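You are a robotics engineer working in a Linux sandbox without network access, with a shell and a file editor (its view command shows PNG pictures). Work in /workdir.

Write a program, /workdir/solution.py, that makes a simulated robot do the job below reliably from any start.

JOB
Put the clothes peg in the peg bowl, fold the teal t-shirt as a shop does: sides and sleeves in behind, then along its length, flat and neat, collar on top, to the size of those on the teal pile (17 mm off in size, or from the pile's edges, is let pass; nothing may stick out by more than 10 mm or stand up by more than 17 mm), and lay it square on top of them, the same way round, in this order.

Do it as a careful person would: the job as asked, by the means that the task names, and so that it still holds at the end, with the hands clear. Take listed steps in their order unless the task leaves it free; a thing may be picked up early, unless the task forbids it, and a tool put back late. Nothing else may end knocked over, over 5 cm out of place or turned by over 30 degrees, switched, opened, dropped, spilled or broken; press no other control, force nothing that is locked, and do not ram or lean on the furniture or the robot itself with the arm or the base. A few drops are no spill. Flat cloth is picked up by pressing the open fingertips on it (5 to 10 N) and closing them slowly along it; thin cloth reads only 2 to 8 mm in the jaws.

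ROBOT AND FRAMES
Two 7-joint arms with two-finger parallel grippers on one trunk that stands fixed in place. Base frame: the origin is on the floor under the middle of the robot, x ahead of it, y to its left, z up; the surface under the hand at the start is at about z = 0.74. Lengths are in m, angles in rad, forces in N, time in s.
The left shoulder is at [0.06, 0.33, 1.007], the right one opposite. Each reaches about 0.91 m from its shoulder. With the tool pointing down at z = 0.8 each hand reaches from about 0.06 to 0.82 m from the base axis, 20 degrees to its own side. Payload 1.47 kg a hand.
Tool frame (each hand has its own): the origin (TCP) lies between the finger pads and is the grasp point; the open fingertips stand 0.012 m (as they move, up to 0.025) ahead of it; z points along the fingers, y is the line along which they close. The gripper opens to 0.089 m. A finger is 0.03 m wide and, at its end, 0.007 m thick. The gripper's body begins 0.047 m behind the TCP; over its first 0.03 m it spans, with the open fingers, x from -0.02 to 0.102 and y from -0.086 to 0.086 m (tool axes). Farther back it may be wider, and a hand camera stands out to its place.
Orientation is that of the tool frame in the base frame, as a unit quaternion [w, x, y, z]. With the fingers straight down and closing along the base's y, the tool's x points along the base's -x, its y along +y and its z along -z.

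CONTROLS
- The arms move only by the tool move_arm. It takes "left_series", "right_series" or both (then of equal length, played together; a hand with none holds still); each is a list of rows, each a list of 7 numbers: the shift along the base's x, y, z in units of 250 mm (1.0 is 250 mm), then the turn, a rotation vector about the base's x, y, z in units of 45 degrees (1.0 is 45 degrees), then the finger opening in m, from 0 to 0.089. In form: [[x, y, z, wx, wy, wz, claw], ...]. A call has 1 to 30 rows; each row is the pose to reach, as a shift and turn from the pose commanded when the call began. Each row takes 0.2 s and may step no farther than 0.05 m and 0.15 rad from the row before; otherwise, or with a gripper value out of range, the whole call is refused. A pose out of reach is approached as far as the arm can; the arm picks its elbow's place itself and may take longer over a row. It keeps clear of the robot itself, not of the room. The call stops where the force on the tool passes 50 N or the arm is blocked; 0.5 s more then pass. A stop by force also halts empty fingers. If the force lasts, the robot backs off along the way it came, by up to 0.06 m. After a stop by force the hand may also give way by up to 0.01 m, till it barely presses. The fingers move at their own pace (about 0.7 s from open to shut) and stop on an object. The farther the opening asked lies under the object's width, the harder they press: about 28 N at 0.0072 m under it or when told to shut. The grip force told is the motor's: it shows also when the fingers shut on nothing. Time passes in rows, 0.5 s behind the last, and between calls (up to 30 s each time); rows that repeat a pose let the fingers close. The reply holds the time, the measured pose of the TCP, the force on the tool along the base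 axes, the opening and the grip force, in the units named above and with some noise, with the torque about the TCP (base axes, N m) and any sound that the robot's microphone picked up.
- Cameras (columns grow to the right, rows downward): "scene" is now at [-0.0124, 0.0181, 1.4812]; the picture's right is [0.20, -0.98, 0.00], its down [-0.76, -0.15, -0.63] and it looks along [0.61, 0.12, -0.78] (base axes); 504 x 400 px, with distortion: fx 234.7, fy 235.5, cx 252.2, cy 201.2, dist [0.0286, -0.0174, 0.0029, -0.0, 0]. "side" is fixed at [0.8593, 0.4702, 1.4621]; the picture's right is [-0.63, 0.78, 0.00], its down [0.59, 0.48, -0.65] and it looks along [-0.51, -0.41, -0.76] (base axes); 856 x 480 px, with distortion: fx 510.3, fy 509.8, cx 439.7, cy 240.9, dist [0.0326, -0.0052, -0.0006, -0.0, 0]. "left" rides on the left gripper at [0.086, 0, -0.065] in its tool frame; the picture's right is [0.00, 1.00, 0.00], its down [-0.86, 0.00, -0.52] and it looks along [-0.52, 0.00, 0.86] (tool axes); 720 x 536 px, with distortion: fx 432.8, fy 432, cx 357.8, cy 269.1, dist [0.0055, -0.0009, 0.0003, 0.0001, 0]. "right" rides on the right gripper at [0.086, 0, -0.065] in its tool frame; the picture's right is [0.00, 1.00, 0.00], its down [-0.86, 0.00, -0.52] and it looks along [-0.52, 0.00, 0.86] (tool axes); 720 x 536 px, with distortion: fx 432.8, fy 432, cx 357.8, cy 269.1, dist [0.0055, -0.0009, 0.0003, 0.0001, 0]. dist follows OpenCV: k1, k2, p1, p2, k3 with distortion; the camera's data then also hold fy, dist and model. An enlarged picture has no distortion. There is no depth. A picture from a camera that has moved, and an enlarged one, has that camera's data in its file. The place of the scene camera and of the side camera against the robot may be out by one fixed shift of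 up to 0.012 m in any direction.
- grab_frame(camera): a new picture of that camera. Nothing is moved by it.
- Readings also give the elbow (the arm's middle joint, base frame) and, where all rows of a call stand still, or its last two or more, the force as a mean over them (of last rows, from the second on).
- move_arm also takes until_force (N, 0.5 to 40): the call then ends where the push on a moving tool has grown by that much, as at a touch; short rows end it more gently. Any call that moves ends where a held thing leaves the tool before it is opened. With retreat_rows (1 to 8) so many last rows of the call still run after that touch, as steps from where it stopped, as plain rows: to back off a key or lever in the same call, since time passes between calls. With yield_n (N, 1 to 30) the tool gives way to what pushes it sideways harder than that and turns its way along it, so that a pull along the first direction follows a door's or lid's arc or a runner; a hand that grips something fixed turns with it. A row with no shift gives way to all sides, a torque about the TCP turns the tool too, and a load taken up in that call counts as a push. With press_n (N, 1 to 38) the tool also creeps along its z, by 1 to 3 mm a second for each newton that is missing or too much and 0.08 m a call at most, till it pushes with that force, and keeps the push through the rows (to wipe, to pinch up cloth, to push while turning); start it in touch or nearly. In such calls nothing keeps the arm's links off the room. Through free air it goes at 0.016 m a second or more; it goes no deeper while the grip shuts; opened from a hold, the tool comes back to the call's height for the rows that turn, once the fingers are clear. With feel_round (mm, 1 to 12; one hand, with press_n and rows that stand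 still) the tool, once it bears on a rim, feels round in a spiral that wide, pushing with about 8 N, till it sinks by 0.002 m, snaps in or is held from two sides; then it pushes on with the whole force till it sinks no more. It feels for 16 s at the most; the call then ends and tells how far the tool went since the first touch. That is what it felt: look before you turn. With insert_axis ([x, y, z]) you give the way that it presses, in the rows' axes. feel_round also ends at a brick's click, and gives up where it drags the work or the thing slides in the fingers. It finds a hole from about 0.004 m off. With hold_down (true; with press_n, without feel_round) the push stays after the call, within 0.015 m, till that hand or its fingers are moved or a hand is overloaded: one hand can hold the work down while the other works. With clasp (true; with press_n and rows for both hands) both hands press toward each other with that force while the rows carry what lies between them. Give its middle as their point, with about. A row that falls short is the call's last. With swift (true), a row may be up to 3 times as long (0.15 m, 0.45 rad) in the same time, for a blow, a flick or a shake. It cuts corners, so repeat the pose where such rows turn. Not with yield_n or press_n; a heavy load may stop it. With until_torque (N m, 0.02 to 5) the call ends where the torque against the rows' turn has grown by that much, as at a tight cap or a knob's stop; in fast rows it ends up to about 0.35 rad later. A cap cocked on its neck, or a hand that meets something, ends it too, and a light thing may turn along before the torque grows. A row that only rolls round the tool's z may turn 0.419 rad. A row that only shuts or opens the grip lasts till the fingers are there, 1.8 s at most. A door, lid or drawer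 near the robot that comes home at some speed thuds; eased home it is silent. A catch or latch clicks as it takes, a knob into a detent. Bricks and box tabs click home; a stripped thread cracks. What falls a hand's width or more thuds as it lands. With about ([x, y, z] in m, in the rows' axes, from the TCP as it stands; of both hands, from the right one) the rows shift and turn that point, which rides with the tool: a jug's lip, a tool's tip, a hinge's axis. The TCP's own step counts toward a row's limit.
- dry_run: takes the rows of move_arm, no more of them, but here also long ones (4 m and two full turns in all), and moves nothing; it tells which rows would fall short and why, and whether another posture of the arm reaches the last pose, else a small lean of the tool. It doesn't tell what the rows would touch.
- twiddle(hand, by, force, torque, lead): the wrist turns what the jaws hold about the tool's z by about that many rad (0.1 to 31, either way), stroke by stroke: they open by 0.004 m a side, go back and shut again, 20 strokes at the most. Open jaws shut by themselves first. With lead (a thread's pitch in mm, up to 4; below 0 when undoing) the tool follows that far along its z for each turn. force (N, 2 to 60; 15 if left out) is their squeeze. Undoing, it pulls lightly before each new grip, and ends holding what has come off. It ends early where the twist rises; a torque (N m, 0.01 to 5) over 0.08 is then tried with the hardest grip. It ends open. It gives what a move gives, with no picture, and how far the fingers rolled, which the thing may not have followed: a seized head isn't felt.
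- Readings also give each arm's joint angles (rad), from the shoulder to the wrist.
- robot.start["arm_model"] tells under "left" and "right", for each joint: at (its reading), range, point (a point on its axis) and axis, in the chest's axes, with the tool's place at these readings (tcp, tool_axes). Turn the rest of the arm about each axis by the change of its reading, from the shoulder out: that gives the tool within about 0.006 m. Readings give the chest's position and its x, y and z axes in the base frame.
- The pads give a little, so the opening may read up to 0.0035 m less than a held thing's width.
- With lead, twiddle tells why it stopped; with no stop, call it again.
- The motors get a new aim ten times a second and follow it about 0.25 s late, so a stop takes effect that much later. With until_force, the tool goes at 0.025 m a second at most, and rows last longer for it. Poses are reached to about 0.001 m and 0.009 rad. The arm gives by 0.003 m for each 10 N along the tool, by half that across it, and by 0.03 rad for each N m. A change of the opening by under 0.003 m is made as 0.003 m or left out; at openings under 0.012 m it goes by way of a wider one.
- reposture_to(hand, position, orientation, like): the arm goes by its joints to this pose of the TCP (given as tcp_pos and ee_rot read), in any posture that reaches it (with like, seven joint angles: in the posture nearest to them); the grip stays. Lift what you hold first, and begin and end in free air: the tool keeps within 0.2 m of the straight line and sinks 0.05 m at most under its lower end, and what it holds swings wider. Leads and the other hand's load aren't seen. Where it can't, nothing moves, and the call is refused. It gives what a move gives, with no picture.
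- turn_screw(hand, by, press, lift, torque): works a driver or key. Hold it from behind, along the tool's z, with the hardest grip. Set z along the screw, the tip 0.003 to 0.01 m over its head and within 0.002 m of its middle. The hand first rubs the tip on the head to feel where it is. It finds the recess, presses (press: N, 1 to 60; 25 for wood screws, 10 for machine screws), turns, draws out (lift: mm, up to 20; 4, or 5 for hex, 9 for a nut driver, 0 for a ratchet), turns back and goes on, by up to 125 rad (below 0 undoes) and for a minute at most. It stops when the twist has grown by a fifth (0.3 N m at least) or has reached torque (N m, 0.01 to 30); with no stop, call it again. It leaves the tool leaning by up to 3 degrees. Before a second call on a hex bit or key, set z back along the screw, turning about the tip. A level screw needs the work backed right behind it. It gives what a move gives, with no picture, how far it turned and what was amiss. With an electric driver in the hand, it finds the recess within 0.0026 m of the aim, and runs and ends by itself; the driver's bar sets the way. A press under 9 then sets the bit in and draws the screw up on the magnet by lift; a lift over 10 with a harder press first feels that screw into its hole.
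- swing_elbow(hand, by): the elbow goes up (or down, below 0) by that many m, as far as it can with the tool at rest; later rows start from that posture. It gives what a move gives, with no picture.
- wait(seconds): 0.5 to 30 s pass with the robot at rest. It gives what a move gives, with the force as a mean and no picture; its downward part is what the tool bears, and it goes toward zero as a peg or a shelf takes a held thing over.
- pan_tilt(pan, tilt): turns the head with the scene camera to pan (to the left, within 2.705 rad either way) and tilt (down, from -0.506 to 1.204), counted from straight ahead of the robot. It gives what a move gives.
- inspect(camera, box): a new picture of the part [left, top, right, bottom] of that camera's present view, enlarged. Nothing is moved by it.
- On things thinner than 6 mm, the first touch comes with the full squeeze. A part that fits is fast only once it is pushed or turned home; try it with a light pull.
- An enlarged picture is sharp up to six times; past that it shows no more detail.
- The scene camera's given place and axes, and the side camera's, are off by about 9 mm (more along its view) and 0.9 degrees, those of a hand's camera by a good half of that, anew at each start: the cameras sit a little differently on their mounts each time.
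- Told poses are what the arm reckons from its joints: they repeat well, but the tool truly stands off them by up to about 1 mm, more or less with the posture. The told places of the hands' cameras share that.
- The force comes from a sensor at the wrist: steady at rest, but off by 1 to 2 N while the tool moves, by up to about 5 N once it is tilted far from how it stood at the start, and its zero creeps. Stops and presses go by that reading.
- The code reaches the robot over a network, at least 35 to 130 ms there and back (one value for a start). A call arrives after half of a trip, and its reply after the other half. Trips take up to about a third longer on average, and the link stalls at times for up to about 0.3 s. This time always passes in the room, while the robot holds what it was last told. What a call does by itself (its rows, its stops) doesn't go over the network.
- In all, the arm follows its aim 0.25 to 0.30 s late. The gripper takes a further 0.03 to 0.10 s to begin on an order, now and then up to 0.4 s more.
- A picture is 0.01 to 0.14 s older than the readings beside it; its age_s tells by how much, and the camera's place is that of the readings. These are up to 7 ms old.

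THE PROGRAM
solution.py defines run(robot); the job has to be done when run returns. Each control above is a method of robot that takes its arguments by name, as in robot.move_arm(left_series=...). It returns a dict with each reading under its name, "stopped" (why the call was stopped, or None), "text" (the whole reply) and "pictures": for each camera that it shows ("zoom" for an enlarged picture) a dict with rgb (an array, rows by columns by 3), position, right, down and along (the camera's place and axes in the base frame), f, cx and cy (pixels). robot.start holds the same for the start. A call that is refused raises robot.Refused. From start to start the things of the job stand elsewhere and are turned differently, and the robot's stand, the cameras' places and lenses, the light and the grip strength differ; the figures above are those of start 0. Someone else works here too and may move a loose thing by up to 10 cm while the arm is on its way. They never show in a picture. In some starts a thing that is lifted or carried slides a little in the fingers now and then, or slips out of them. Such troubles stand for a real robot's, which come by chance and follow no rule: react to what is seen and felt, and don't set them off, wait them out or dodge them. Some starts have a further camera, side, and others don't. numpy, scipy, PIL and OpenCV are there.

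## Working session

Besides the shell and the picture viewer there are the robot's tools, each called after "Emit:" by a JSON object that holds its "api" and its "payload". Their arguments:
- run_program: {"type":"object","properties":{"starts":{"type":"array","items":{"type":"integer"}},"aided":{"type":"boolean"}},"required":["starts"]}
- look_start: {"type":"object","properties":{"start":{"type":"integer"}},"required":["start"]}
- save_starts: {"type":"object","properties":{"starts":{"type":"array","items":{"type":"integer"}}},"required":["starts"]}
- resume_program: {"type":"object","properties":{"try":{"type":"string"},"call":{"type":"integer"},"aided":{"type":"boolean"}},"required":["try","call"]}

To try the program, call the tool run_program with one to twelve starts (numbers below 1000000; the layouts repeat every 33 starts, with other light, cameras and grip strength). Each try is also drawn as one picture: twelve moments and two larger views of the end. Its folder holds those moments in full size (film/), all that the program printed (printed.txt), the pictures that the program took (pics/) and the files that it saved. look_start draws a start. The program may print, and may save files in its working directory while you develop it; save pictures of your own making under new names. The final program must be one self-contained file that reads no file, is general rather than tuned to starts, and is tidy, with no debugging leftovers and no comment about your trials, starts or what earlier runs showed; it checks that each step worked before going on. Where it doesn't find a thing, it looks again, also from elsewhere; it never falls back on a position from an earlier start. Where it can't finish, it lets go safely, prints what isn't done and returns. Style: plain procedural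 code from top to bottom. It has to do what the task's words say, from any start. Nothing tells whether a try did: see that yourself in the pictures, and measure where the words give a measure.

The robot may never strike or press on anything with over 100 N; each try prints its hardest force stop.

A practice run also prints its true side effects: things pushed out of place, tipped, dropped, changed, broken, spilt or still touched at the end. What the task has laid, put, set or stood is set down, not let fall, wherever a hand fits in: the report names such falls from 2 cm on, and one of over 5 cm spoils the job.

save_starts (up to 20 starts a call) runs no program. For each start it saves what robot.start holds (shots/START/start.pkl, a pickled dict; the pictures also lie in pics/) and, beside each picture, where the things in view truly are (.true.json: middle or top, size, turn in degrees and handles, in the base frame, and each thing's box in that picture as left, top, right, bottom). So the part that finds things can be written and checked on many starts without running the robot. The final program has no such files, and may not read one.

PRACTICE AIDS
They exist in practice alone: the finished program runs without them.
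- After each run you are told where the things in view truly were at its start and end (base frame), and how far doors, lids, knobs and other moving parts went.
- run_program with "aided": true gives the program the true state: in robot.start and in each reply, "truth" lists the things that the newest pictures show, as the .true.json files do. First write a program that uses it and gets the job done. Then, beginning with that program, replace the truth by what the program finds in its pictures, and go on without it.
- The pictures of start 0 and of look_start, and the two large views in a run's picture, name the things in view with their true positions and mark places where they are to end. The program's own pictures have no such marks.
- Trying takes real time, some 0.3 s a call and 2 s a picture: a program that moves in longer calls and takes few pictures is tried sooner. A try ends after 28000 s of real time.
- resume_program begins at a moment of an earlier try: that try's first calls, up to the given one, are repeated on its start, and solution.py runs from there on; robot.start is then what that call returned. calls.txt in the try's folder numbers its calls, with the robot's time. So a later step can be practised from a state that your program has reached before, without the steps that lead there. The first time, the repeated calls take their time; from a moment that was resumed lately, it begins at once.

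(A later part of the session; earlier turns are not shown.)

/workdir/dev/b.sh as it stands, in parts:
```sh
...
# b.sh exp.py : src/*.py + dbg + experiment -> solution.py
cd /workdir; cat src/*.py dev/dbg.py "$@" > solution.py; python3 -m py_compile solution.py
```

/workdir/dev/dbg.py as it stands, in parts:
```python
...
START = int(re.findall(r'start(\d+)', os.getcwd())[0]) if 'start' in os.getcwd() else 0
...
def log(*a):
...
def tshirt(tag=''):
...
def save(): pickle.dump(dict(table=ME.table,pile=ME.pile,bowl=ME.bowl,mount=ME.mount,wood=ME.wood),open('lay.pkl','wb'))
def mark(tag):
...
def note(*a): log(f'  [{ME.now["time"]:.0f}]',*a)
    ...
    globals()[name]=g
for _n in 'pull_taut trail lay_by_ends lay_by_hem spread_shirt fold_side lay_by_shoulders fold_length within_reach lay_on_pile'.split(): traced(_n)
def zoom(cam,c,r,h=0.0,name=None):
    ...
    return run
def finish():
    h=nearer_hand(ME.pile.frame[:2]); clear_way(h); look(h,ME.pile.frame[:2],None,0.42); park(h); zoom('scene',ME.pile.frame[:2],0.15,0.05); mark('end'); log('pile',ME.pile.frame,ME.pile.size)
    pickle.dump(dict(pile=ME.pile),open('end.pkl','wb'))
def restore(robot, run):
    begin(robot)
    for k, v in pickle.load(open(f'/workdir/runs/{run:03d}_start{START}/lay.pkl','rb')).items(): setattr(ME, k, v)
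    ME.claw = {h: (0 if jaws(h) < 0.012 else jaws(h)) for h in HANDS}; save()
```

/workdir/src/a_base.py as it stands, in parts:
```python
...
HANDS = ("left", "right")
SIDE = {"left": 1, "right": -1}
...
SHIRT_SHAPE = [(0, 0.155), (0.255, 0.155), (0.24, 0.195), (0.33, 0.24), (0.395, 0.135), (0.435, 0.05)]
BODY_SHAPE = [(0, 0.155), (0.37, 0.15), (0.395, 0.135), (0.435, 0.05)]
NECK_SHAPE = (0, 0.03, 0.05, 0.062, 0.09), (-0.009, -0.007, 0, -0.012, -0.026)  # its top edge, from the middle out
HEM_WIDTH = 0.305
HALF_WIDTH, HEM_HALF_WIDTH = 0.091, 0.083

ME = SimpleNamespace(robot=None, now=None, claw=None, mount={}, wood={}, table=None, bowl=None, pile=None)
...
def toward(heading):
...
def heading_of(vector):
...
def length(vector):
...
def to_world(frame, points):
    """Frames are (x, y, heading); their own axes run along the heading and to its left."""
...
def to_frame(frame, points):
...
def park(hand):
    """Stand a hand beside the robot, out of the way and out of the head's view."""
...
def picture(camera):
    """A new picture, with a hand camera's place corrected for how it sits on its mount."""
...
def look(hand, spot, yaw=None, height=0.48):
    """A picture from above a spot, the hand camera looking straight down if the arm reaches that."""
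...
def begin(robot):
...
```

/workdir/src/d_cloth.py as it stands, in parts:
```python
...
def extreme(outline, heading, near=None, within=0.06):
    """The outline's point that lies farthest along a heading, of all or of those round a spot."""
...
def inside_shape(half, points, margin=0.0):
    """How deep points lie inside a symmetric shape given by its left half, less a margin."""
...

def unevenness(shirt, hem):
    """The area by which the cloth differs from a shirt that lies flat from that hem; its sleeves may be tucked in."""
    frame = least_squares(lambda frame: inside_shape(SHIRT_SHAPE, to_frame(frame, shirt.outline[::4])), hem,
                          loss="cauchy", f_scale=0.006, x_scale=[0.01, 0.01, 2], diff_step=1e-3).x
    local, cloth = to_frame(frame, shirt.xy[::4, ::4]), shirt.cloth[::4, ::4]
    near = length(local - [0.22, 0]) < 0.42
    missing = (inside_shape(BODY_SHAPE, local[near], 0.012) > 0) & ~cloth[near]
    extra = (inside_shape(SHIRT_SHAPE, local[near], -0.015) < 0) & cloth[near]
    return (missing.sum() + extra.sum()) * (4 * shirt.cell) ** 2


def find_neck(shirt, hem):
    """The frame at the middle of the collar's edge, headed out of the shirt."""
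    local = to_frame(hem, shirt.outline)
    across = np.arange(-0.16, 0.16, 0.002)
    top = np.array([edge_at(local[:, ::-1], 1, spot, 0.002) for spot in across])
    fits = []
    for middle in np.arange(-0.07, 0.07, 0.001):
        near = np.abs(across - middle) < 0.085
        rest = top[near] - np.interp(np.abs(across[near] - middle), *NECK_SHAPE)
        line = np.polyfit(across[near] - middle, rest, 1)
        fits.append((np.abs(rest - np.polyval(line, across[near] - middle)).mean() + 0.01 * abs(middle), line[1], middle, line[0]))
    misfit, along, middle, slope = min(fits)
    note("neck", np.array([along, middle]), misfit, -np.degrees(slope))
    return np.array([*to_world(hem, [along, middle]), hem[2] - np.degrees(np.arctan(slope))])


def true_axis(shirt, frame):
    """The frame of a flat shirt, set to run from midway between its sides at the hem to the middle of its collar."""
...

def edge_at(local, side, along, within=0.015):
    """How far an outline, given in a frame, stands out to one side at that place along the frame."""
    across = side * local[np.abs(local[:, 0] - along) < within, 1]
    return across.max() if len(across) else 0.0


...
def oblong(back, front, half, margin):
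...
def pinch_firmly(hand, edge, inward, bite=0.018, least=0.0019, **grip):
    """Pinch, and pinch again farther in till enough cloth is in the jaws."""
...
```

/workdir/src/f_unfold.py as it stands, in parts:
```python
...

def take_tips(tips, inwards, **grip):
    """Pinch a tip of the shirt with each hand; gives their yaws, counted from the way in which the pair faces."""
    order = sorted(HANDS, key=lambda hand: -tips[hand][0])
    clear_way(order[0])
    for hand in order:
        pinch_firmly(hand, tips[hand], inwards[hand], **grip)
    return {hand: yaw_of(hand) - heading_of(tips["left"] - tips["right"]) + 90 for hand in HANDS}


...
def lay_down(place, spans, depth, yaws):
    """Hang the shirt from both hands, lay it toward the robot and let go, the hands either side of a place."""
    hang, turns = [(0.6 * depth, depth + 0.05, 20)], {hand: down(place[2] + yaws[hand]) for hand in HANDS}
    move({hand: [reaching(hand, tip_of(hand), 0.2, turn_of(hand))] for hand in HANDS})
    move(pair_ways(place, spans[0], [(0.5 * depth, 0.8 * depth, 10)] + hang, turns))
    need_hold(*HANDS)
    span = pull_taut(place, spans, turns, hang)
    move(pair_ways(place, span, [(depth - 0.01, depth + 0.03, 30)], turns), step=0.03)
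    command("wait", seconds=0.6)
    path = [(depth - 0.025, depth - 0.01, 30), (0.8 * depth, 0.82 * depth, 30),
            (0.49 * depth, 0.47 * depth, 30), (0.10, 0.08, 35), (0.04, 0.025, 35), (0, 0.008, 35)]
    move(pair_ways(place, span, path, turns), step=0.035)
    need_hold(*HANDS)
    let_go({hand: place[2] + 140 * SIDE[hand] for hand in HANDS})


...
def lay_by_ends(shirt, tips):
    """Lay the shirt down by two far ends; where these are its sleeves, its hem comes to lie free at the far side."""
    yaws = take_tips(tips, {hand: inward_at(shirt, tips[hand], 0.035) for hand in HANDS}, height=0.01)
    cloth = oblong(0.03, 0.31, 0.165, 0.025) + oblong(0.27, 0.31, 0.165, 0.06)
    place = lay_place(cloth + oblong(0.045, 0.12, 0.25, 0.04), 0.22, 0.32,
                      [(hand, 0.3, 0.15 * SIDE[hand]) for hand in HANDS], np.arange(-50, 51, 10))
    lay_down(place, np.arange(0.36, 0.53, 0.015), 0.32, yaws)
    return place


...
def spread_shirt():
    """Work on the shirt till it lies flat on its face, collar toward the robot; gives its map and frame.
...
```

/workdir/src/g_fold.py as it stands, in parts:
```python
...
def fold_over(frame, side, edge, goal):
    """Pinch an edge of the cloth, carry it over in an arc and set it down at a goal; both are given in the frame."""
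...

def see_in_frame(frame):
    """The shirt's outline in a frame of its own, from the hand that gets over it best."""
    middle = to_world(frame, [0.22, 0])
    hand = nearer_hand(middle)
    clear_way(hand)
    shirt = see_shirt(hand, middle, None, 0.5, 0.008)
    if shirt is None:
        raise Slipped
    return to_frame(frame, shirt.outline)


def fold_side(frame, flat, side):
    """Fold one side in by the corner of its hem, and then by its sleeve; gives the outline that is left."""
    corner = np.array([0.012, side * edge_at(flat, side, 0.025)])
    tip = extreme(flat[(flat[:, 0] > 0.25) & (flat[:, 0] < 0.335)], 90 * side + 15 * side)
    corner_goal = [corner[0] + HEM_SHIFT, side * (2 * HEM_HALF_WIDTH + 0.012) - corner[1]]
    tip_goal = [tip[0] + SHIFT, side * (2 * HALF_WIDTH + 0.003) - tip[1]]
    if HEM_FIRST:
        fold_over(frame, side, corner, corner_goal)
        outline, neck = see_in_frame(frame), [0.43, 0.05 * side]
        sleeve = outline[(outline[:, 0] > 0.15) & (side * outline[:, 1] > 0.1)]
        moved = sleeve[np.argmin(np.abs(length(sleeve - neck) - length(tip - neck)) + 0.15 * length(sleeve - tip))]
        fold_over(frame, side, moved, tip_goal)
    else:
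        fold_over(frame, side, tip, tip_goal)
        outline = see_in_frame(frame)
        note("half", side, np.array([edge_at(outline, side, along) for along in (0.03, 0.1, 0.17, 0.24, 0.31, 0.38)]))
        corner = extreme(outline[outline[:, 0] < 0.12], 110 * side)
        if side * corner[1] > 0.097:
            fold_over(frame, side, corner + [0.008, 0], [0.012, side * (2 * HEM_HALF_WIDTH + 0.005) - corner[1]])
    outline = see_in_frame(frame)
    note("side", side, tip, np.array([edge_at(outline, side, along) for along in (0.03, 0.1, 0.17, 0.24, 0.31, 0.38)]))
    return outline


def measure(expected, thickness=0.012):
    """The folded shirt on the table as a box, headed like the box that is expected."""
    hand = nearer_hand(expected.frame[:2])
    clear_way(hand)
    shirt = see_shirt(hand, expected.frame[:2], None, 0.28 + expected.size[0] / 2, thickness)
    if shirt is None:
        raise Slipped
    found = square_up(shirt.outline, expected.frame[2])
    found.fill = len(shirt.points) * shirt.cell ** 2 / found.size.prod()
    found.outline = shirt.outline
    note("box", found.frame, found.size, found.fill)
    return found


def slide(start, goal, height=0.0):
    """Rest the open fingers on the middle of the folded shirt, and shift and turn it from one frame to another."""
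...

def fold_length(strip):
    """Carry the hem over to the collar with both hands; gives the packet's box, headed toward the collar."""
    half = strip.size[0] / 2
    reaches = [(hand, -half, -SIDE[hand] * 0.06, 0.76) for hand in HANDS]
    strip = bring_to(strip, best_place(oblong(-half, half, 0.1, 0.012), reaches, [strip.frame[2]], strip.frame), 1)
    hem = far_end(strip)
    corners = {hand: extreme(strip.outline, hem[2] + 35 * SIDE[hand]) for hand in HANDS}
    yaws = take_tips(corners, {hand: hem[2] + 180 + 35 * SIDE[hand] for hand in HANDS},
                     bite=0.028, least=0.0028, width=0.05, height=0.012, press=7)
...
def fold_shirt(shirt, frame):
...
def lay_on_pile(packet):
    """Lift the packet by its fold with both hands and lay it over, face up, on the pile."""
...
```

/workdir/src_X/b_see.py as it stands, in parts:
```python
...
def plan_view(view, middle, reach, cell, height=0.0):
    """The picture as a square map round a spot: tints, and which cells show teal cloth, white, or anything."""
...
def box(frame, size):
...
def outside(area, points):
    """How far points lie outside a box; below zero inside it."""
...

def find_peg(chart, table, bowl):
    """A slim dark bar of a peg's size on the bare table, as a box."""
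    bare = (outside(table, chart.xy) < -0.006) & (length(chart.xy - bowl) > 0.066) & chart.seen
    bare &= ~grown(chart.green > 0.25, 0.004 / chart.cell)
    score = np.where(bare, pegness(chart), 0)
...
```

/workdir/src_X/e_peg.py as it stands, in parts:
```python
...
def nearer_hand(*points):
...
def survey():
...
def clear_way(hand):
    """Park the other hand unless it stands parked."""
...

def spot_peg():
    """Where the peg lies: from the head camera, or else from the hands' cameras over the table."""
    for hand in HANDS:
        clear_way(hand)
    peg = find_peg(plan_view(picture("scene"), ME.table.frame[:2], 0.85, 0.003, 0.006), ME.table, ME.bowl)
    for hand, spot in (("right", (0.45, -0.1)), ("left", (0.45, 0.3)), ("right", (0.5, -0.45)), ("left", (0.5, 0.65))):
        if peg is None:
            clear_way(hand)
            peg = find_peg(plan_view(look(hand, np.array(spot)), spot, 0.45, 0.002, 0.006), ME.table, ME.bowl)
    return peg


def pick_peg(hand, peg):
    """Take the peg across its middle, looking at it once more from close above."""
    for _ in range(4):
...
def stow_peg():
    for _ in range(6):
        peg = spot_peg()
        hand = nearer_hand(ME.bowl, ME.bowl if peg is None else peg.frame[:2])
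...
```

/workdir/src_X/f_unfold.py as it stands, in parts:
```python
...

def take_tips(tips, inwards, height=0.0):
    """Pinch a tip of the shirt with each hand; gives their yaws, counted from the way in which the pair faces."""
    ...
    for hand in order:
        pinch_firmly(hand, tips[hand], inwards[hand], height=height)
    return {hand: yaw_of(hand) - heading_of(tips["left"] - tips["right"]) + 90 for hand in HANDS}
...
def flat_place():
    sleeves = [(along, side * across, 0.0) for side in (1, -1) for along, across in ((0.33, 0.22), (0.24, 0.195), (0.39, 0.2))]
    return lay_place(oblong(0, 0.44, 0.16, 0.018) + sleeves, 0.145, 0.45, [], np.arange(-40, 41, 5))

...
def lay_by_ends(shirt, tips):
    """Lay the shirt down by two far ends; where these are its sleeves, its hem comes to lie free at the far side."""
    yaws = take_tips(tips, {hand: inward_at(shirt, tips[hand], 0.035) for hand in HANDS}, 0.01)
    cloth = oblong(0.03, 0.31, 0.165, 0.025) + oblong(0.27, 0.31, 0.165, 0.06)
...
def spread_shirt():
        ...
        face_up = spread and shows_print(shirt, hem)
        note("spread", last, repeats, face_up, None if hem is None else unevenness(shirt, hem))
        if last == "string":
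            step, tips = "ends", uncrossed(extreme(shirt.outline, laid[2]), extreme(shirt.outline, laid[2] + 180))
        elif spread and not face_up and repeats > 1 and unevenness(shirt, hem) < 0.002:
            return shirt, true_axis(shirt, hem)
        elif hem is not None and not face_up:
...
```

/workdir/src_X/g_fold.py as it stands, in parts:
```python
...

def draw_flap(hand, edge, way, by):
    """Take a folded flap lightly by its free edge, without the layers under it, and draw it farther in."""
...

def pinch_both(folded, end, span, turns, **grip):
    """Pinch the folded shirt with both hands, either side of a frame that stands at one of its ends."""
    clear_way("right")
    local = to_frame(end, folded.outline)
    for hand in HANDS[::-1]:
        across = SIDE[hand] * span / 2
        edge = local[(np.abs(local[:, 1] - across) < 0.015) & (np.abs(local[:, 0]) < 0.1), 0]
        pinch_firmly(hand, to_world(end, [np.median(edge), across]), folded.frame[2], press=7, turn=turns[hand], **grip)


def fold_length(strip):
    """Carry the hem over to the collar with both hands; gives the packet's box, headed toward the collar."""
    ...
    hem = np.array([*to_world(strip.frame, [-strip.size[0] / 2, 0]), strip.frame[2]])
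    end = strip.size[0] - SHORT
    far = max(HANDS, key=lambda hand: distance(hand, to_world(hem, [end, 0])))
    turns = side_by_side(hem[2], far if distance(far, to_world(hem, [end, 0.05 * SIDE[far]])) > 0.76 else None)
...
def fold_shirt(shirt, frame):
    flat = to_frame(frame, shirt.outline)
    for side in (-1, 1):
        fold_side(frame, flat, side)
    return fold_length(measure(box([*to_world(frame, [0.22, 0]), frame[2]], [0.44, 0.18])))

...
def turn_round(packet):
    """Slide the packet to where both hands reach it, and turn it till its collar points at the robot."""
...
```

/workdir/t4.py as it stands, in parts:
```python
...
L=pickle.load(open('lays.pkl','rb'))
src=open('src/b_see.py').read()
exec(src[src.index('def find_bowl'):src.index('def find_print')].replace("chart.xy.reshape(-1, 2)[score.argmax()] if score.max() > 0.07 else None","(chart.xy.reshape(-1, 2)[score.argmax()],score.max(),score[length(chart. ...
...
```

View /workdir/v/a.png

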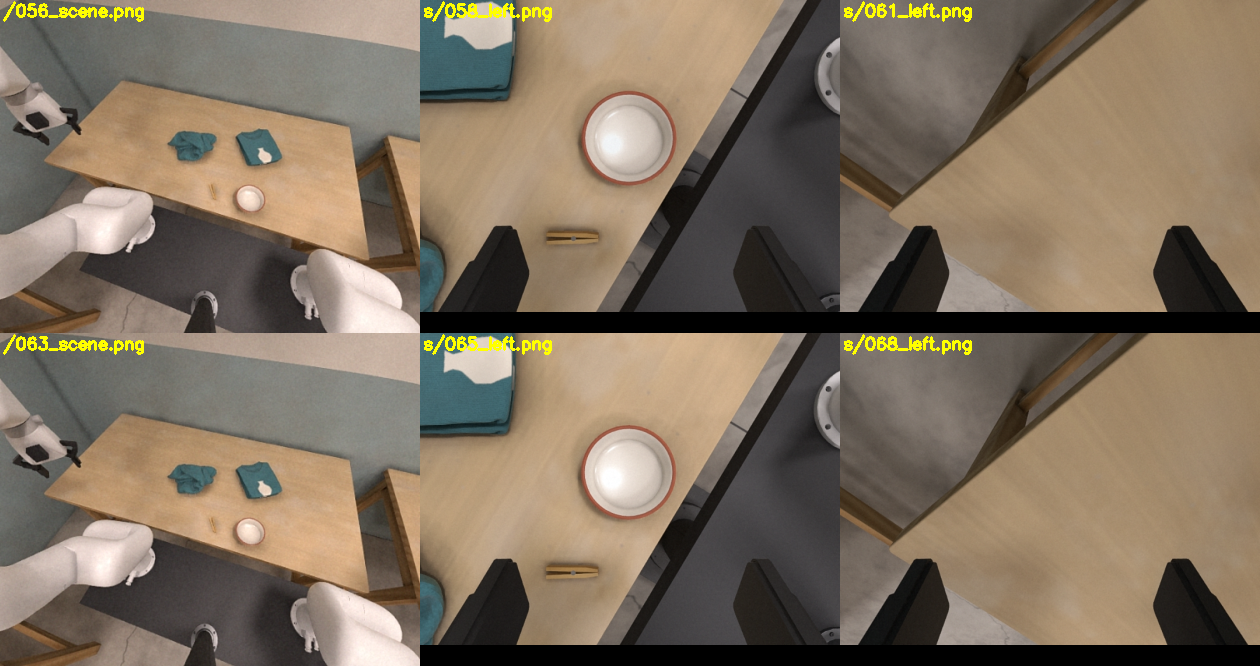

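```bash
cd /workdir && cp -r src src_Y && cp src_X/f_unfold.py src_X/g_fold.py src/ && python3 - <<'E'
p='src/d_cloth.py'; s=open(p).read()
a=s.index('def unevenness('); b=s.index('def find_neck(')
s=s[:a]+'''def unevenness(shirt, frame):
    """The area by which the cloth differs from a flat shirt in that frame; hem and sleeves may be turned in a little."""
    local, cloth = to_frame(frame, shirt.xy[::4, ::4]), shirt.cloth[::4, ::4]
    near = length(local - [0.22, 0]) < 0.42
    missing = (inside_shape(BODY_SHAPE, local[near], 0.012) > 0) & ~cloth[near] & (local[near, 0] > 0.045)
    extra = (inside_shape(SHIRT_SHAPE, local[near], -0.02) < 0) & cloth[near]
    return (missing.sum() + extra.sum()) * (4 * shirt.cell) ** 2


'''+s[b:]
a=s.index('def find_neck('); b=s.index('def edge_at(')
s=s[:a]+'''def true_axis(shirt, hem):
    """The frame of a flat shirt, set by the middle of its collar and by the middle between its sides."""
    local = to_frame(hem, shirt.outline)
    low = [0.1, np.mean([edge_at(local, 1, along) - edge_at(local, -1, along) for along in (0.06, 0.1, 0.14)]) / 2]
    across = np.arange(-0.16, 0.16, 0.002)
    top = np.array([edge_at(local[:, ::-1], 1, spot, 0.002) for spot in across])
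    fits = []
    for middle in np.arange(-0.07, 0.07, 0.001):
        near = np.abs(across - middle) < 0.085
        rest = top[near] - np.interp(np.abs(across[near] - middle), *NECK_SHAPE)
        line = np.polyfit(across[near] - middle, rest, 1)
        fits.append((np.abs(rest - np.polyval(line, across[near] - middle)).mean() + 0.01 * abs(middle), line[1], middle))
    misfit, *neck = min(fits)
    heading = hem[2] + heading_of(np.subtract(neck, low))
    note("neck", np.array(neck), misfit, heading - hem[2])
    return np.array([*(to_world(hem, neck) - SHIRT_SHAPE[-1][0] * toward(heading)), heading])


'''+s[b:]
open(p,'w').write(s)

p='src/f_unfold.py'; s=open(p).read()
s=s.replace('''def take_tips(tips, inwards, height=0.0):''','''def take_tips(tips, inwards, **grip):''').replace("inwards[hand], height=height)","inwards[hand], **grip)").replace("for hand in HANDS}, 0.01)","for hand in HANDS}, height=0.01)")
s=s.replace("oblong(0, 0.44, 0.16, 0.018) + sleeves","oblong(-0.01, 0.44, 0.16, 0.018) + sleeves")
s=s.replace('''        note("spread", last, repeats, face_up, None if hem is None else unevenness(shirt, hem))
''','''        frame = true_axis(shirt, hem) if spread else None
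        note("spread", last, repeats, face_up, None if frame is None else unevenness(shirt, frame))
''').replace('''        elif spread and not face_up and repeats > 1 and unevenness(shirt, hem) < 0.002:
            return shirt, true_axis(shirt, hem)''','''        elif spread and not face_up and unevenness(shirt, frame) < 0.002:
            return shirt, frame''')
s=s.replace("for hand in HANDS})\n    lay_down(place, np.arange(0.255","for hand in HANDS}, bite=HEM_BITE)\n    lay_down(place, np.arange(0.255")
open(p,'w').write(s)

y=open('src_Y/g_fold.py').read()
p='src/g_fold.py'; s=open(p).read()
a=s.index('def draw_flap('); b=s.index('def see_in_frame(')
s=s[:a]+s[b:]
a=s.index('def fold_side('); b=s.index('def measure(')
s=s[:a]+'''def fold_side(frame, flat, side, widen):
    """Fold one side in by the corner of its hem, and then by its sleeve; gives the outline that is left."""
    hem = flat[side * flat[:, 1] > 0.11, 0].min()
    corner = np.array([hem + 0.014, side * edge_at(flat, side, hem + 0.03)])
    tip = extreme(flat[(flat[:, 0] > 0.27) & (flat[:, 0] < (0.315 if HEM_FIRST else 0.33))], 90 * side)
    corner_goal = [corner[0] + HEM_SHIFT, side * (2 * (HEM_HALF_WIDTH + widen[0]) + 0.012) - corner[1]]
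    tip_goal = [tip[0] + SHIFT, side * (2 * (HALF_WIDTH + widen[1]) + 0.003) - tip[1]]
    if HEM_FIRST:
        fold_over(frame, side, corner, corner_goal)
        outline, neck = see_in_frame(frame), [0.43, 0.05 * side]
        sleeve = outline[(outline[:, 0] > 0.15) & (side * outline[:, 1] > 0.1)]
        moved = sleeve[np.argmin(np.abs(length(sleeve - neck) - length(tip - neck)) + 0.15 * length(sleeve - tip))]
        fold_over(frame, side, moved, tip_goal)
    else:
        fold_over(frame, side, tip, tip_goal)
        outline = see_in_frame(frame)
        note("half", side, np.array([edge_at(outline, side, along) for along in (0.04, 0.1, 0.17, 0.24, 0.31, 0.38)]))
        corner = extreme(outline[outline[:, 0] < 0.13], 110 * side)
        if side * corner[1] > 0.099:
            fold_over(frame, side, corner + [0.008, 0], corner_goal)
    outline = see_in_frame(frame)
    note("side", side, tip, widen, np.array([edge_at(outline, side, along) for along in (0.04, 0.1, 0.17, 0.24, 0.31, 0.38)]))
    return outline


'''+s[b:]
a=s.index('def pinch_both('); b=s.index('def fold_length(')
s=s[:a]+'''def pinch_both(folded, end, span, turns, **grip):
    """Pinch the folded shirt with both hands, either side of a frame that stands at one of its ends."""
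    clear_way("right")
    local, outward = to_frame(end, folded.outline), np.sign(-to_frame(end, folded.frame)[0])
    for hand in HANDS[::-1]:
        across = SIDE[hand] * span / 2
        along = outward * (edge_at(local[:, ::-1] + [0, 0.1 * outward], outward, across, 0.005) - 0.1)
        pinch_firmly(hand, to_world(end, [along, across]), folded.frame[2], press=7, turn=turns[hand], **grip)


'''+s[b:]
s=s.replace("    end = strip.size[0] - SHORT\n","    end = 2 * (strip.size[0] - TOP) - 0.03\n")
s=s.replace('''    flat = to_frame(frame, shirt.outline)
    for side in (-1, 1):
        fold_side(frame, flat, side)
''','''    outline = fold_side(frame, to_frame(frame, shirt.outline), -1, np.zeros(2))
    lacks = [HEM_HALF_WIDTH - 0.003 - edge_at(outline, -1, 0.06), HALF_WIDTH - 0.003 - edge_at(outline, -1, 0.32)]
    fold_side(frame, outline, 1, np.clip(lacks, -0.012, 0.012))
''')
open(p,'w').write(s)

p='src/b_see.py'; s=open(p).read()
s=s.replace('''def find_peg(chart, table, bowl):
    """A slim dark bar of a peg's size on the bare table, as a box."""
    bare = (outside(table, chart.xy) < -0.006) & (length(chart.xy - bowl) > 0.066) & chart.seen
''','''def find_peg(chart, table, bowl, misses=()):
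    """A slim dark bar of a peg's size on the bare table, as a box; spots that proved empty are left out."""
    bare = (outside(table, chart.xy) < -0.006) & chart.seen
    for spot in (bowl, *misses):
        bare &= length(chart.xy - spot) > 0.066
''')
open(p,'w').write(s)
p='src/e_peg.py'; s=open(p).read()
s=s.replace('''def spot_peg():
    """Where the peg lies: from the head camera, or else from the hands' cameras over the table."""
    for hand in HANDS:
        clear_way(hand)
    peg = find_peg(plan_view(picture("scene"), ME.table.frame[:2], 0.85, 0.003, 0.006), ME.table, ME.bowl)
    for hand, spot in (("right", (0.45, -0.1)), ("left", (0.45, 0.3)), ("right", (0.5, -0.45)), ("left", (0.5, 0.65))):
        if peg is None:
            clear_way(hand)
            peg = find_peg(plan_view(look(hand, np.array(spot)), spot, 0.45, 0.002, 0.006), ME.table, ME.bowl)
    return peg
''','''def spot_peg(misses):
    """Where the peg lies: from the head camera, or from the hands' cameras once that has misled or shows none."""
    for hand in HANDS:
        clear_way(hand)
    peg = None
    if len(misses) % 2 == 0:
        peg = find_peg(plan_view(picture("scene"), ME.table.frame[:2], 0.85, 0.003, 0.006), ME.table, ME.bowl, misses)
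    for hand, spot in (("right", (0.42, -0.05)), ("left", (0.42, 0.3)), ("right", (0.5, -0.45)), ("left", (0.5, 0.65))):
        if peg is None:
            clear_way(hand)
            peg = find_peg(plan_view(look(hand, np.array(spot)), spot, 0.45, 0.002, 0.006), ME.table, ME.bowl, misses)
    return peg
''')
s=s.replace('''def pick_peg(hand, peg):''','''def pick_peg(hand, peg, misses):''').replace('''        if peg is None:
            return False
        if length(peg''','''        if peg is None:
            misses.append(spot)
            return False
        if length(peg''').replace('''    for _ in range(6):
        peg = spot_peg()''','''    misses = []
    for _ in range(8):
        peg = spot_peg(misses)
        misses = [] if peg is None else misses''').replace("pick_peg(hand, peg):\n            set","pick_peg(hand, peg, misses):\n            set")
open(p,'w').write(s)
p='src/a_base.py'; s=open(p).read()
s=s.replace("0.091, 0.083","0.091, 0.085"); open(p,'w').write(s)
p='dev/dbg.py'; s=open(p).read()
s=s.replace("lay_by_shoulders fold_length within_reach","fold_length turn_round")
s=s[:s.index('def finish():')]+'''def inpile(tag):
    t=TR.get('teal t-shirt'); P=TR.get('folded teal t-shirt'); f=lambda p:np.round(to_frame(ME.pile.frame,np.array(p))*1000).astype(int).tolist()
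    log('END',tag,'corners',f(t['corners']),'own',f(t['own_corners']),'neck',f(t['neck']),'top',t['top_z'],'pile',P and (f(P['centre']),P['yaw']))
def finish(tag='a'):
    c=ME.pile.frame; h=nearer_hand(c[:2]); clear_way(h); vs=[]
    for off,ht in (((0,0.07),0.36),((0,-0.07),0.36),((-0.07,0),0.36),((0,0),0.42)):
        v=look(h,to_world(c,off),None,ht); vs.append(SimpleNamespace(**{k:getattr(v,k) for k in 'camera rgb lens dist place axes'.split()}))
    inpile(tag); park(h); zoom('scene',c[:2],0.15,0.05)
    pickle.dump(dict(pile=ME.pile,views=vs),open(f'end{tag}.pkl','wb'))
'''+s[s.index('def restore('):]
open(p,'w').write(s)
E
cat > dev/y3.py <<'E'
V=START//33
ROUNDS=9; HEM_FIRST=V%2==0; ARC=0.35 if HEM_FIRST else 0.3; HEM_SHIFT=0.008 if HEM_FIRST else 0.0; SHIFT=0.015 if HEM_FIRST else 0.004; TOP=0.205; BITE=0.03; HEM_BITE=0.015
@guarded
def run(robot):
    begin(robot); survey(); stow_peg(); save(); mark('peg')
    shirt,frame=spread_shirt(); tshirt()
    packet=fold_shirt(shirt,frame); t=TR['teal t-shirt']; log('neck from fold',to_frame(packet.frame,np.array(t['neck']))+[packet.size[0]/2,0],t['top_z'])
    packet=turn_round(packet); t=TR['teal t-shirt']; log('neck from fold',to_frame(packet.frame,np.array(t['neck']))+[packet.size[0]/2,0],t['top_z'])
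    lay_on_pile(packet); finish('a')
    c=ME.pile.frame
    slide(c,np.array([*to_world(c,[0.015,0.01]),c[2]]),0.06); finish('b')
E
dev/b.sh dev/y3.py; python3 -m pyflakes solution.py | grep -v "redefinition\|imported but"
```

```text
python3.13: No module named pyflakes
```

Emit:
{"api": "run_program", "payload": {"starts": [14,24,11,26,98,94,46,62,50,37,63,43], "aided": true}}

```text
start 14: the program ran to its end; ended at 519 s after 293 calls; force stops 0; side effects: none; picture: runs/054_start14/film.png
truly, at the start (base frame, m): clothes peg middle [0.286, 0.172, 0.746], turned -144.0 degrees; peg bowl middle [0.286, -0.113, 0.763], turned -126.0 degrees; teal t-shirt middle [0.473, 0.4, 0.766], its own corners (two of the hem, then the upper outer ends) [[0.491, 0.398, 0.741], [0.445, 0.446, 0.741], [0.416, 0.476, 0.745], [0.554, 0.344, 0.741]], the middle of its top edge [0.446, 0.512, 0.741], 24% lying open; folded teal t-shirt middle [0.534, -0.013, 0.771], turned -118.0 degrees; folded teal t-shirt middle [0.543, -0.009, 0.75], turned -121.0 degrees
truly, at the end (base frame, m): clothes peg middle [0.286, -0.114, 0.752], turned -136.0 degrees; peg bowl middle [0.286, -0.113, 0.763], turned -126.0 degrees; teal t-shirt middle [0.509, -0.003, 0.797], its own corners (two of the hem, then the upper outer ends) [[0.626, -0.004, 0.788], [0.576, -0.088, 0.784], [0.551, -0.013, 0.795], [0.541, -0.04, 0.809]], the middle of its top edge [0.602, -0.053, 0.783], 27% lying open; tool pack middle [0.36, -0.825, 0.752], turned -2.0 degrees; slip pot middle [0.395, -0.905, 0.76], turned -90.0 degrees

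start 24: the program ran to its end; ended at 509 s after 288 calls; force stops 0; side effects: none; picture: runs/054_start24/film.png
truly, at the start (base frame, m): clothes peg middle [0.383, 0.081, 0.746], turned 53.0 degrees; peg bowl middle [0.407, -0.129, 0.763], turned -93.0 degrees; teal t-shirt middle [0.622, 0.206, 0.766], its own corners (two of the hem, then the upper outer ends) [[0.637, 0.195, 0.741], [0.619, 0.259, 0.741], [0.606, 0.3, 0.745], [0.668, 0.118, 0.741]], the middle of its top edge [0.65, 0.317, 0.741], 24% lying open; folded teal t-shirt middle [0.667, -0.142, 0.771], turned -86.0 degrees
truly, at the end (base frame, m): clothes peg middle [0.404, -0.13, 0.752], turned 30.0 degrees; peg bowl middle [0.407, -0.129, 0.763], turned -93.0 degrees; teal t-shirt middle [0.641, -0.144, 0.799], its own corners (two of the hem, then the upper outer ends) [[0.732, -0.07, 0.783], [0.67, -0.175, 0.794], [0.685, -0.152, 0.795], [0.694, -0.174, 0.798]], the middle of its top edge [0.768, -0.144, 0.783], 27% lying open

start 11: the program ran to its end; ended at 621 s after 342 calls; force stops 0; side effects: none; picture: runs/054_start11/film.png
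truly, at the start (base frame, m): clothes peg middle [0.269, 0.038, 0.746], turned 121.0 degrees; peg bowl middle [0.28, -0.187, 0.763], turned 32.0 degrees; teal t-shirt middle [0.513, 0.265, 0.766], its own corners (two of the hem, then the upper outer ends) [[0.53, 0.256, 0.741], [0.504, 0.318, 0.741], [0.487, 0.356, 0.745], [0.569, 0.183, 0.741]], the middle of its top edge [0.528, 0.379, 0.741], 24% lying open; folded teal t-shirt middle [0.626, -0.078, 0.771], turned -108.0 degrees; folded teal t-shirt middle [0.635, -0.076, 0.75], turned -111.0 degrees
truly, at the end (base frame, m): clothes peg middle [0.28, -0.185, 0.752], turned 113.0 degrees; peg bowl middle [0.28, -0.187, 0.763], turned 32.0 degrees; teal t-shirt middle [0.593, -0.07, 0.796], its own corners (two of the hem, then the upper outer ends) [[0.706, -0.079, 0.788], [0.67, -0.109, 0.791], [0.632, -0.059, 0.798], [0.598, -0.107, 0.803]], the middle of its top edge [0.704, -0.108, 0.79], 26% lying open

start 26: the program ran to its end; ended at 504 s after 290 calls; force stops 0; side effects: none; picture: runs/054_start26/film.png
truly, at the start (base frame, m): clothes peg middle [0.348, 0.078, 0.746], turned 95.0 degrees; peg bowl middle [0.351, -0.08, 0.763], turned 98.0 degrees; teal t-shirt middle [0.588, 0.238, 0.766], its own corners (two of the hem, then the upper outer ends) [[0.603, 0.226, 0.741], [0.588, 0.291, 0.741], [0.578, 0.332, 0.745], [0.628, 0.147, 0.741]], the middle of its top edge [0.623, 0.347, 0.741], 24% lying open; folded teal t-shirt middle [0.622, -0.114, 0.771], turned -114.0 degrees; folded teal t-shirt middle [0.631, -0.109, 0.75], turned -117.0 degrees
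truly, at the end (base frame, m): clothes peg middle [0.35, -0.08, 0.752], turned 125.0 degrees; peg bowl middle [0.351, -0.08, 0.763], turned 98.0 degrees; teal t-shirt middle [0.597, -0.105, 0.796], its own corners (two of the hem, then the upper outer ends) [[0.715, -0.103, 0.789], [0.646, -0.192, 0.787], [0.627, -0.109, 0.787], [0.638, -0.126, 0.796]], the middle of its top edge [0.698, -0.153, 0.783], 27% lying open

start 98: the program ran to its end; ended at 484 s after 262 calls; force stops 0; side effects: none; picture: runs/054_start98/film.png
truly, at the start (base frame, m): clothes peg middle [0.296, 0.089, 0.746], turned -149.0 degrees; peg bowl middle [0.3, -0.074, 0.763], turned -7.0 degrees; teal t-shirt middle [0.522, 0.265, 0.766], its own corners (two of the hem, then the upper outer ends) [[0.539, 0.257, 0.741], [0.51, 0.317, 0.741], [0.49, 0.355, 0.745], [0.582, 0.187, 0.741]], the middle of its top edge [0.53, 0.38, 0.741], 24% lying open; folded teal t-shirt middle [0.609, -0.064, 0.771], turned -59.0 degrees; folded teal t-shirt middle [0.615, -0.059, 0.75], turned -62.0 degrees
truly, at the end (base frame, m): clothes peg middle [0.298, -0.077, 0.752], turned -133.0 degrees; peg bowl middle [0.3, -0.074, 0.763], turned -7.0 degrees; teal t-shirt middle [0.588, -0.077, 0.795], its own corners (two of the hem, then the upper outer ends) [[0.647, 0.058, 0.793], [0.684, -0.055, 0.787], [0.591, -0.033, 0.788], [0.637, -0.11, 0.801]], the middle of its top edge [0.682, -0.014, 0.788], 27% lying open

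start 94: the program ran to its end; ended at 526 s after 294 calls; force stops 0; side effects: none; picture: runs/054_start94/film.png
truly, at the start (base frame, m): clothes peg middle [0.386, 0.109, 0.746], turned -20.0 degrees; peg bowl middle [0.382, -0.151, 0.763], turned 151.0 degrees; teal t-shirt middle [0.626, 0.157, 0.766], its own corners (two of the hem, then the upper outer ends) [[0.642, 0.147, 0.741], [0.62, 0.21, 0.741], [0.605, 0.25, 0.745], [0.676, 0.072, 0.741]], the middle of its top edge [0.648, 0.27, 0.741], 24% lying open; folded teal t-shirt middle [0.653, -0.139, 0.771], turned -111.0 degrees; folded teal t-shirt middle [0.662, -0.135, 0.75], turned -113.0 degrees
truly, at the end (base frame, m): clothes peg middle [0.385, -0.148, 0.752], turned 29.0 degrees; peg bowl middle [0.382, -0.151, 0.763], turned 151.0 degrees; teal t-shirt middle [0.635, -0.134, 0.798], its own corners (two of the hem, then the upper outer ends) [[0.738, -0.142, 0.783], [0.689, -0.208, 0.783], [0.674, -0.138, 0.796], [0.649, -0.157, 0.798]], the middle of its top edge [0.749, -0.158, 0.786], 26% lying open

start 46: the program ran to its end; ended at 311 s after 178 calls; force stops 0; side effects: none; picture: runs/054_start46/film.png
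truly, at the start (base frame, m): clothes peg middle [0.406, 0.039, 0.746], turned -83.0 degrees; peg bowl middle [0.34, -0.184, 0.763], turned 71.0 degrees; teal t-shirt middle [0.569, 0.187, 0.766], its own corners (two of the hem, then the upper outer ends) [[0.584, 0.176, 0.741], [0.566, 0.24, 0.741], [0.554, 0.28, 0.745], [0.614, 0.099, 0.741]], the middle of its top edge [0.598, 0.298, 0.741], 23% lying open; folded teal t-shirt middle [0.595, -0.239, 0.771], turned -79.0 degrees; folded teal t-shirt middle [0.606, -0.227, 0.75], turned -82.0 degrees
truly, at the end (base frame, m): clothes peg middle [0.342, -0.185, 0.752], turned -61.0 degrees; peg bowl middle [0.34, -0.184, 0.763], turned 71.0 degrees; teal t-shirt middle [0.553, 0.057, 0.749], its own corners (two of the hem, then the upper outer ends) [[0.332, 0.037, 0.744], [0.359, 0.158, 0.748], [0.668, 0.021, 0.762], [0.67, 0.081, 0.757]], the middle of its top edge [0.749, 0.025, 0.744], 52% lying open; folded teal t-shirt middle [0.595, -0.239, 0.771], turned -79.0 degrees; folded teal t-shirt middle [0.606, -0.227, 0.75], turned -82.0 degrees

start 62: the program ran to its end; ended at 479 s after 276 calls; force stops 0; side effects: none; picture: runs/054_start62/film.png
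truly, at the start (base frame, m): clothes peg middle [0.382, -0.087, 0.746], turned -93.0 degrees; peg bowl middle [0.341, -0.202, 0.763], turned -89.0 degrees; teal t-shirt middle [0.484, 0.192, 0.766], its own corners (two of the hem, then the upper outer ends) [[0.501, 0.183, 0.741], [0.477, 0.245, 0.741], [0.461, 0.284, 0.745], [0.538, 0.109, 0.741]], the middle of its top edge [0.503, 0.306, 0.741], 24% lying open; folded teal t-shirt middle [0.62, -0.206, 0.771], turned -56.0 degrees; folded teal t-shirt middle [0.624, -0.201, 0.75], turned -59.0 degrees
truly, at the end (base frame, m): clothes peg middle [0.342, -0.203, 0.752], turned -62.0 degrees; peg bowl middle [0.341, -0.202, 0.763], turned -89.0 degrees; teal t-shirt middle [0.595, -0.213, 0.795], its own corners (two of the hem, then the upper outer ends) [[0.599, -0.101, 0.751], [0.694, -0.243, 0.787], [0.639, -0.216, 0.793], [0.635, -0.21, 0.799]], the middle of its top edge [0.696, -0.144, 0.783], 30% lying open

start 50: the program ran to its end; ended at 464 s after 271 calls; force stops 0; side effects: none; picture: runs/054_start50/film.png
truly, at the start (base frame, m): clothes peg middle [0.338, 0.175, 0.746], turned -139.0 degrees; peg bowl middle [0.344, -0.081, 0.763], turned -94.0 degrees; teal t-shirt middle [0.571, 0.261, 0.766], its own corners (two of the hem, then the upper outer ends) [[0.587, 0.251, 0.741], [0.565, 0.314, 0.741], [0.551, 0.354, 0.745], [0.62, 0.175, 0.741]], the middle of its top edge [0.594, 0.373, 0.741], 23% lying open; folded teal t-shirt middle [0.625, -0.022, 0.771], turned -103.0 degrees; folded teal t-shirt middle [0.634, -0.023, 0.75], turned -106.0 degrees
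truly, at the end (base frame, m): clothes peg middle [0.339, -0.075, 0.752], turned 125.0 degrees; peg bowl middle [0.344, -0.081, 0.763], turned -94.0 degrees; teal t-shirt middle [0.592, -0.015, 0.798], its own corners (two of the hem, then the upper outer ends) [[0.711, 0.049, 0.783], [0.666, -0.06, 0.783], [0.655, 0.007, 0.793], [0.625, -0.04, 0.806]], the middle of its top edge [0.713, -0.009, 0.783], 25% lying open; tool pack middle [0.41, -0.875, 0.752], turned -2.0 degrees

start 37: the program ran to its end; ended at 424 s after 240 calls; force stops 0; side effects: none; picture: runs/054_start37/film.png
truly, at the start (base frame, m): clothes peg middle [0.471, 0.173, 0.746], turned -159.0 degrees; peg bowl middle [0.399, -0.182, 0.763], turned -86.0 degrees; teal t-shirt middle [0.593, 0.288, 0.766], its own corners (two of the hem, then the upper outer ends) [[0.611, 0.282, 0.741], [0.574, 0.338, 0.741], [0.551, 0.373, 0.745], [0.662, 0.217, 0.741]], the middle of its top edge [0.587, 0.402, 0.741], 24% lying open; folded teal t-shirt middle [0.628, -0.036, 0.771], turned -83.0 degrees; folded teal t-shirt middle [0.64, -0.027, 0.75], turned -86.0 degrees
truly, at the end (base frame, m): clothes peg middle [0.395, -0.177, 0.752], turned 124.0 degrees; peg bowl middle [0.399, -0.182, 0.763], turned -86.0 degrees; teal t-shirt middle [0.598, -0.029, 0.797], its own corners (two of the hem, then the upper outer ends) [[0.673, 0.055, 0.783], [0.674, -0.062, 0.786], [0.618, 0.007, 0.789], [0.634, -0.076, 0.809]], the middle of its top edge [0.712, -0.015, 0.783], 26% lying open

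start 63: the program ran to its end; ended at 497 s after 286 calls; force stops 0; side effects: none; picture: runs/054_start63/film.png
truly, at the start (base frame, m): clothes peg middle [0.483, 0.026, 0.746], turned 135.0 degrees; peg bowl middle [0.453, -0.255, 0.763], turned 93.0 degrees; teal t-shirt middle [0.577, 0.173, 0.766], its own corners (two of the hem, then the upper outer ends) [[0.59, 0.159, 0.741], [0.583, 0.226, 0.741], [0.578, 0.268, 0.745], [0.607, 0.079, 0.741]], the middle of its top edge [0.624, 0.278, 0.741], 24% lying open; folded teal t-shirt middle [0.727, -0.11, 0.771], turned -101.0 degrees; folded teal t-shirt middle [0.736, -0.112, 0.75], turned -104.0 degrees
truly, at the end (base frame, m): clothes peg middle [0.446, -0.257, 0.752], turned -170.0 degrees; peg bowl middle [0.453, -0.255, 0.763], turned 93.0 degrees; teal t-shirt middle [0.701, -0.1, 0.798], its own corners (two of the hem, then the upper outer ends) [[0.799, -0.072, 0.784], [0.779, -0.19, 0.783], [0.708, -0.132, 0.797], [0.721, -0.095, 0.796]], the middle of its top edge [0.814, -0.095, 0.794], 25% lying open

start 43: the program ran to its end; ended at 496 s after 277 calls; force stops 0; side effects: none; picture: runs/054_start43/film.png
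truly, at the start (base frame, m): clothes peg middle [0.441, 0.096, 0.746], turned 53.0 degrees; peg bowl middle [0.409, -0.155, 0.763], turned -12.0 degrees; teal t-shirt middle [0.67, 0.209, 0.766], its own corners (two of the hem, then the upper outer ends) [[0.684, 0.197, 0.741], [0.671, 0.263, 0.741], [0.662, 0.304, 0.745], [0.708, 0.118, 0.741]], the middle of its top edge [0.707, 0.318, 0.741], 24% lying open; folded teal t-shirt middle [0.662, -0.105, 0.771], turned -72.0 degrees; folded teal t-shirt middle [0.671, -0.095, 0.75], turned -74.0 degrees
truly, at the end (base frame, m): clothes peg middle [0.404, -0.158, 0.752], turned 26.0 degrees; peg bowl middle [0.409, -0.155, 0.763], turned -12.0 degrees; teal t-shirt middle [0.635, -0.11, 0.794], its own corners (two of the hem, then the upper outer ends) [[0.726, -0.013, 0.788], [0.757, -0.182, 0.773], [0.655, -0.082, 0.786], [0.672, -0.144, 0.794]], the middle of its top edge [0.736, -0.055, 0.79], 29% lying open
```

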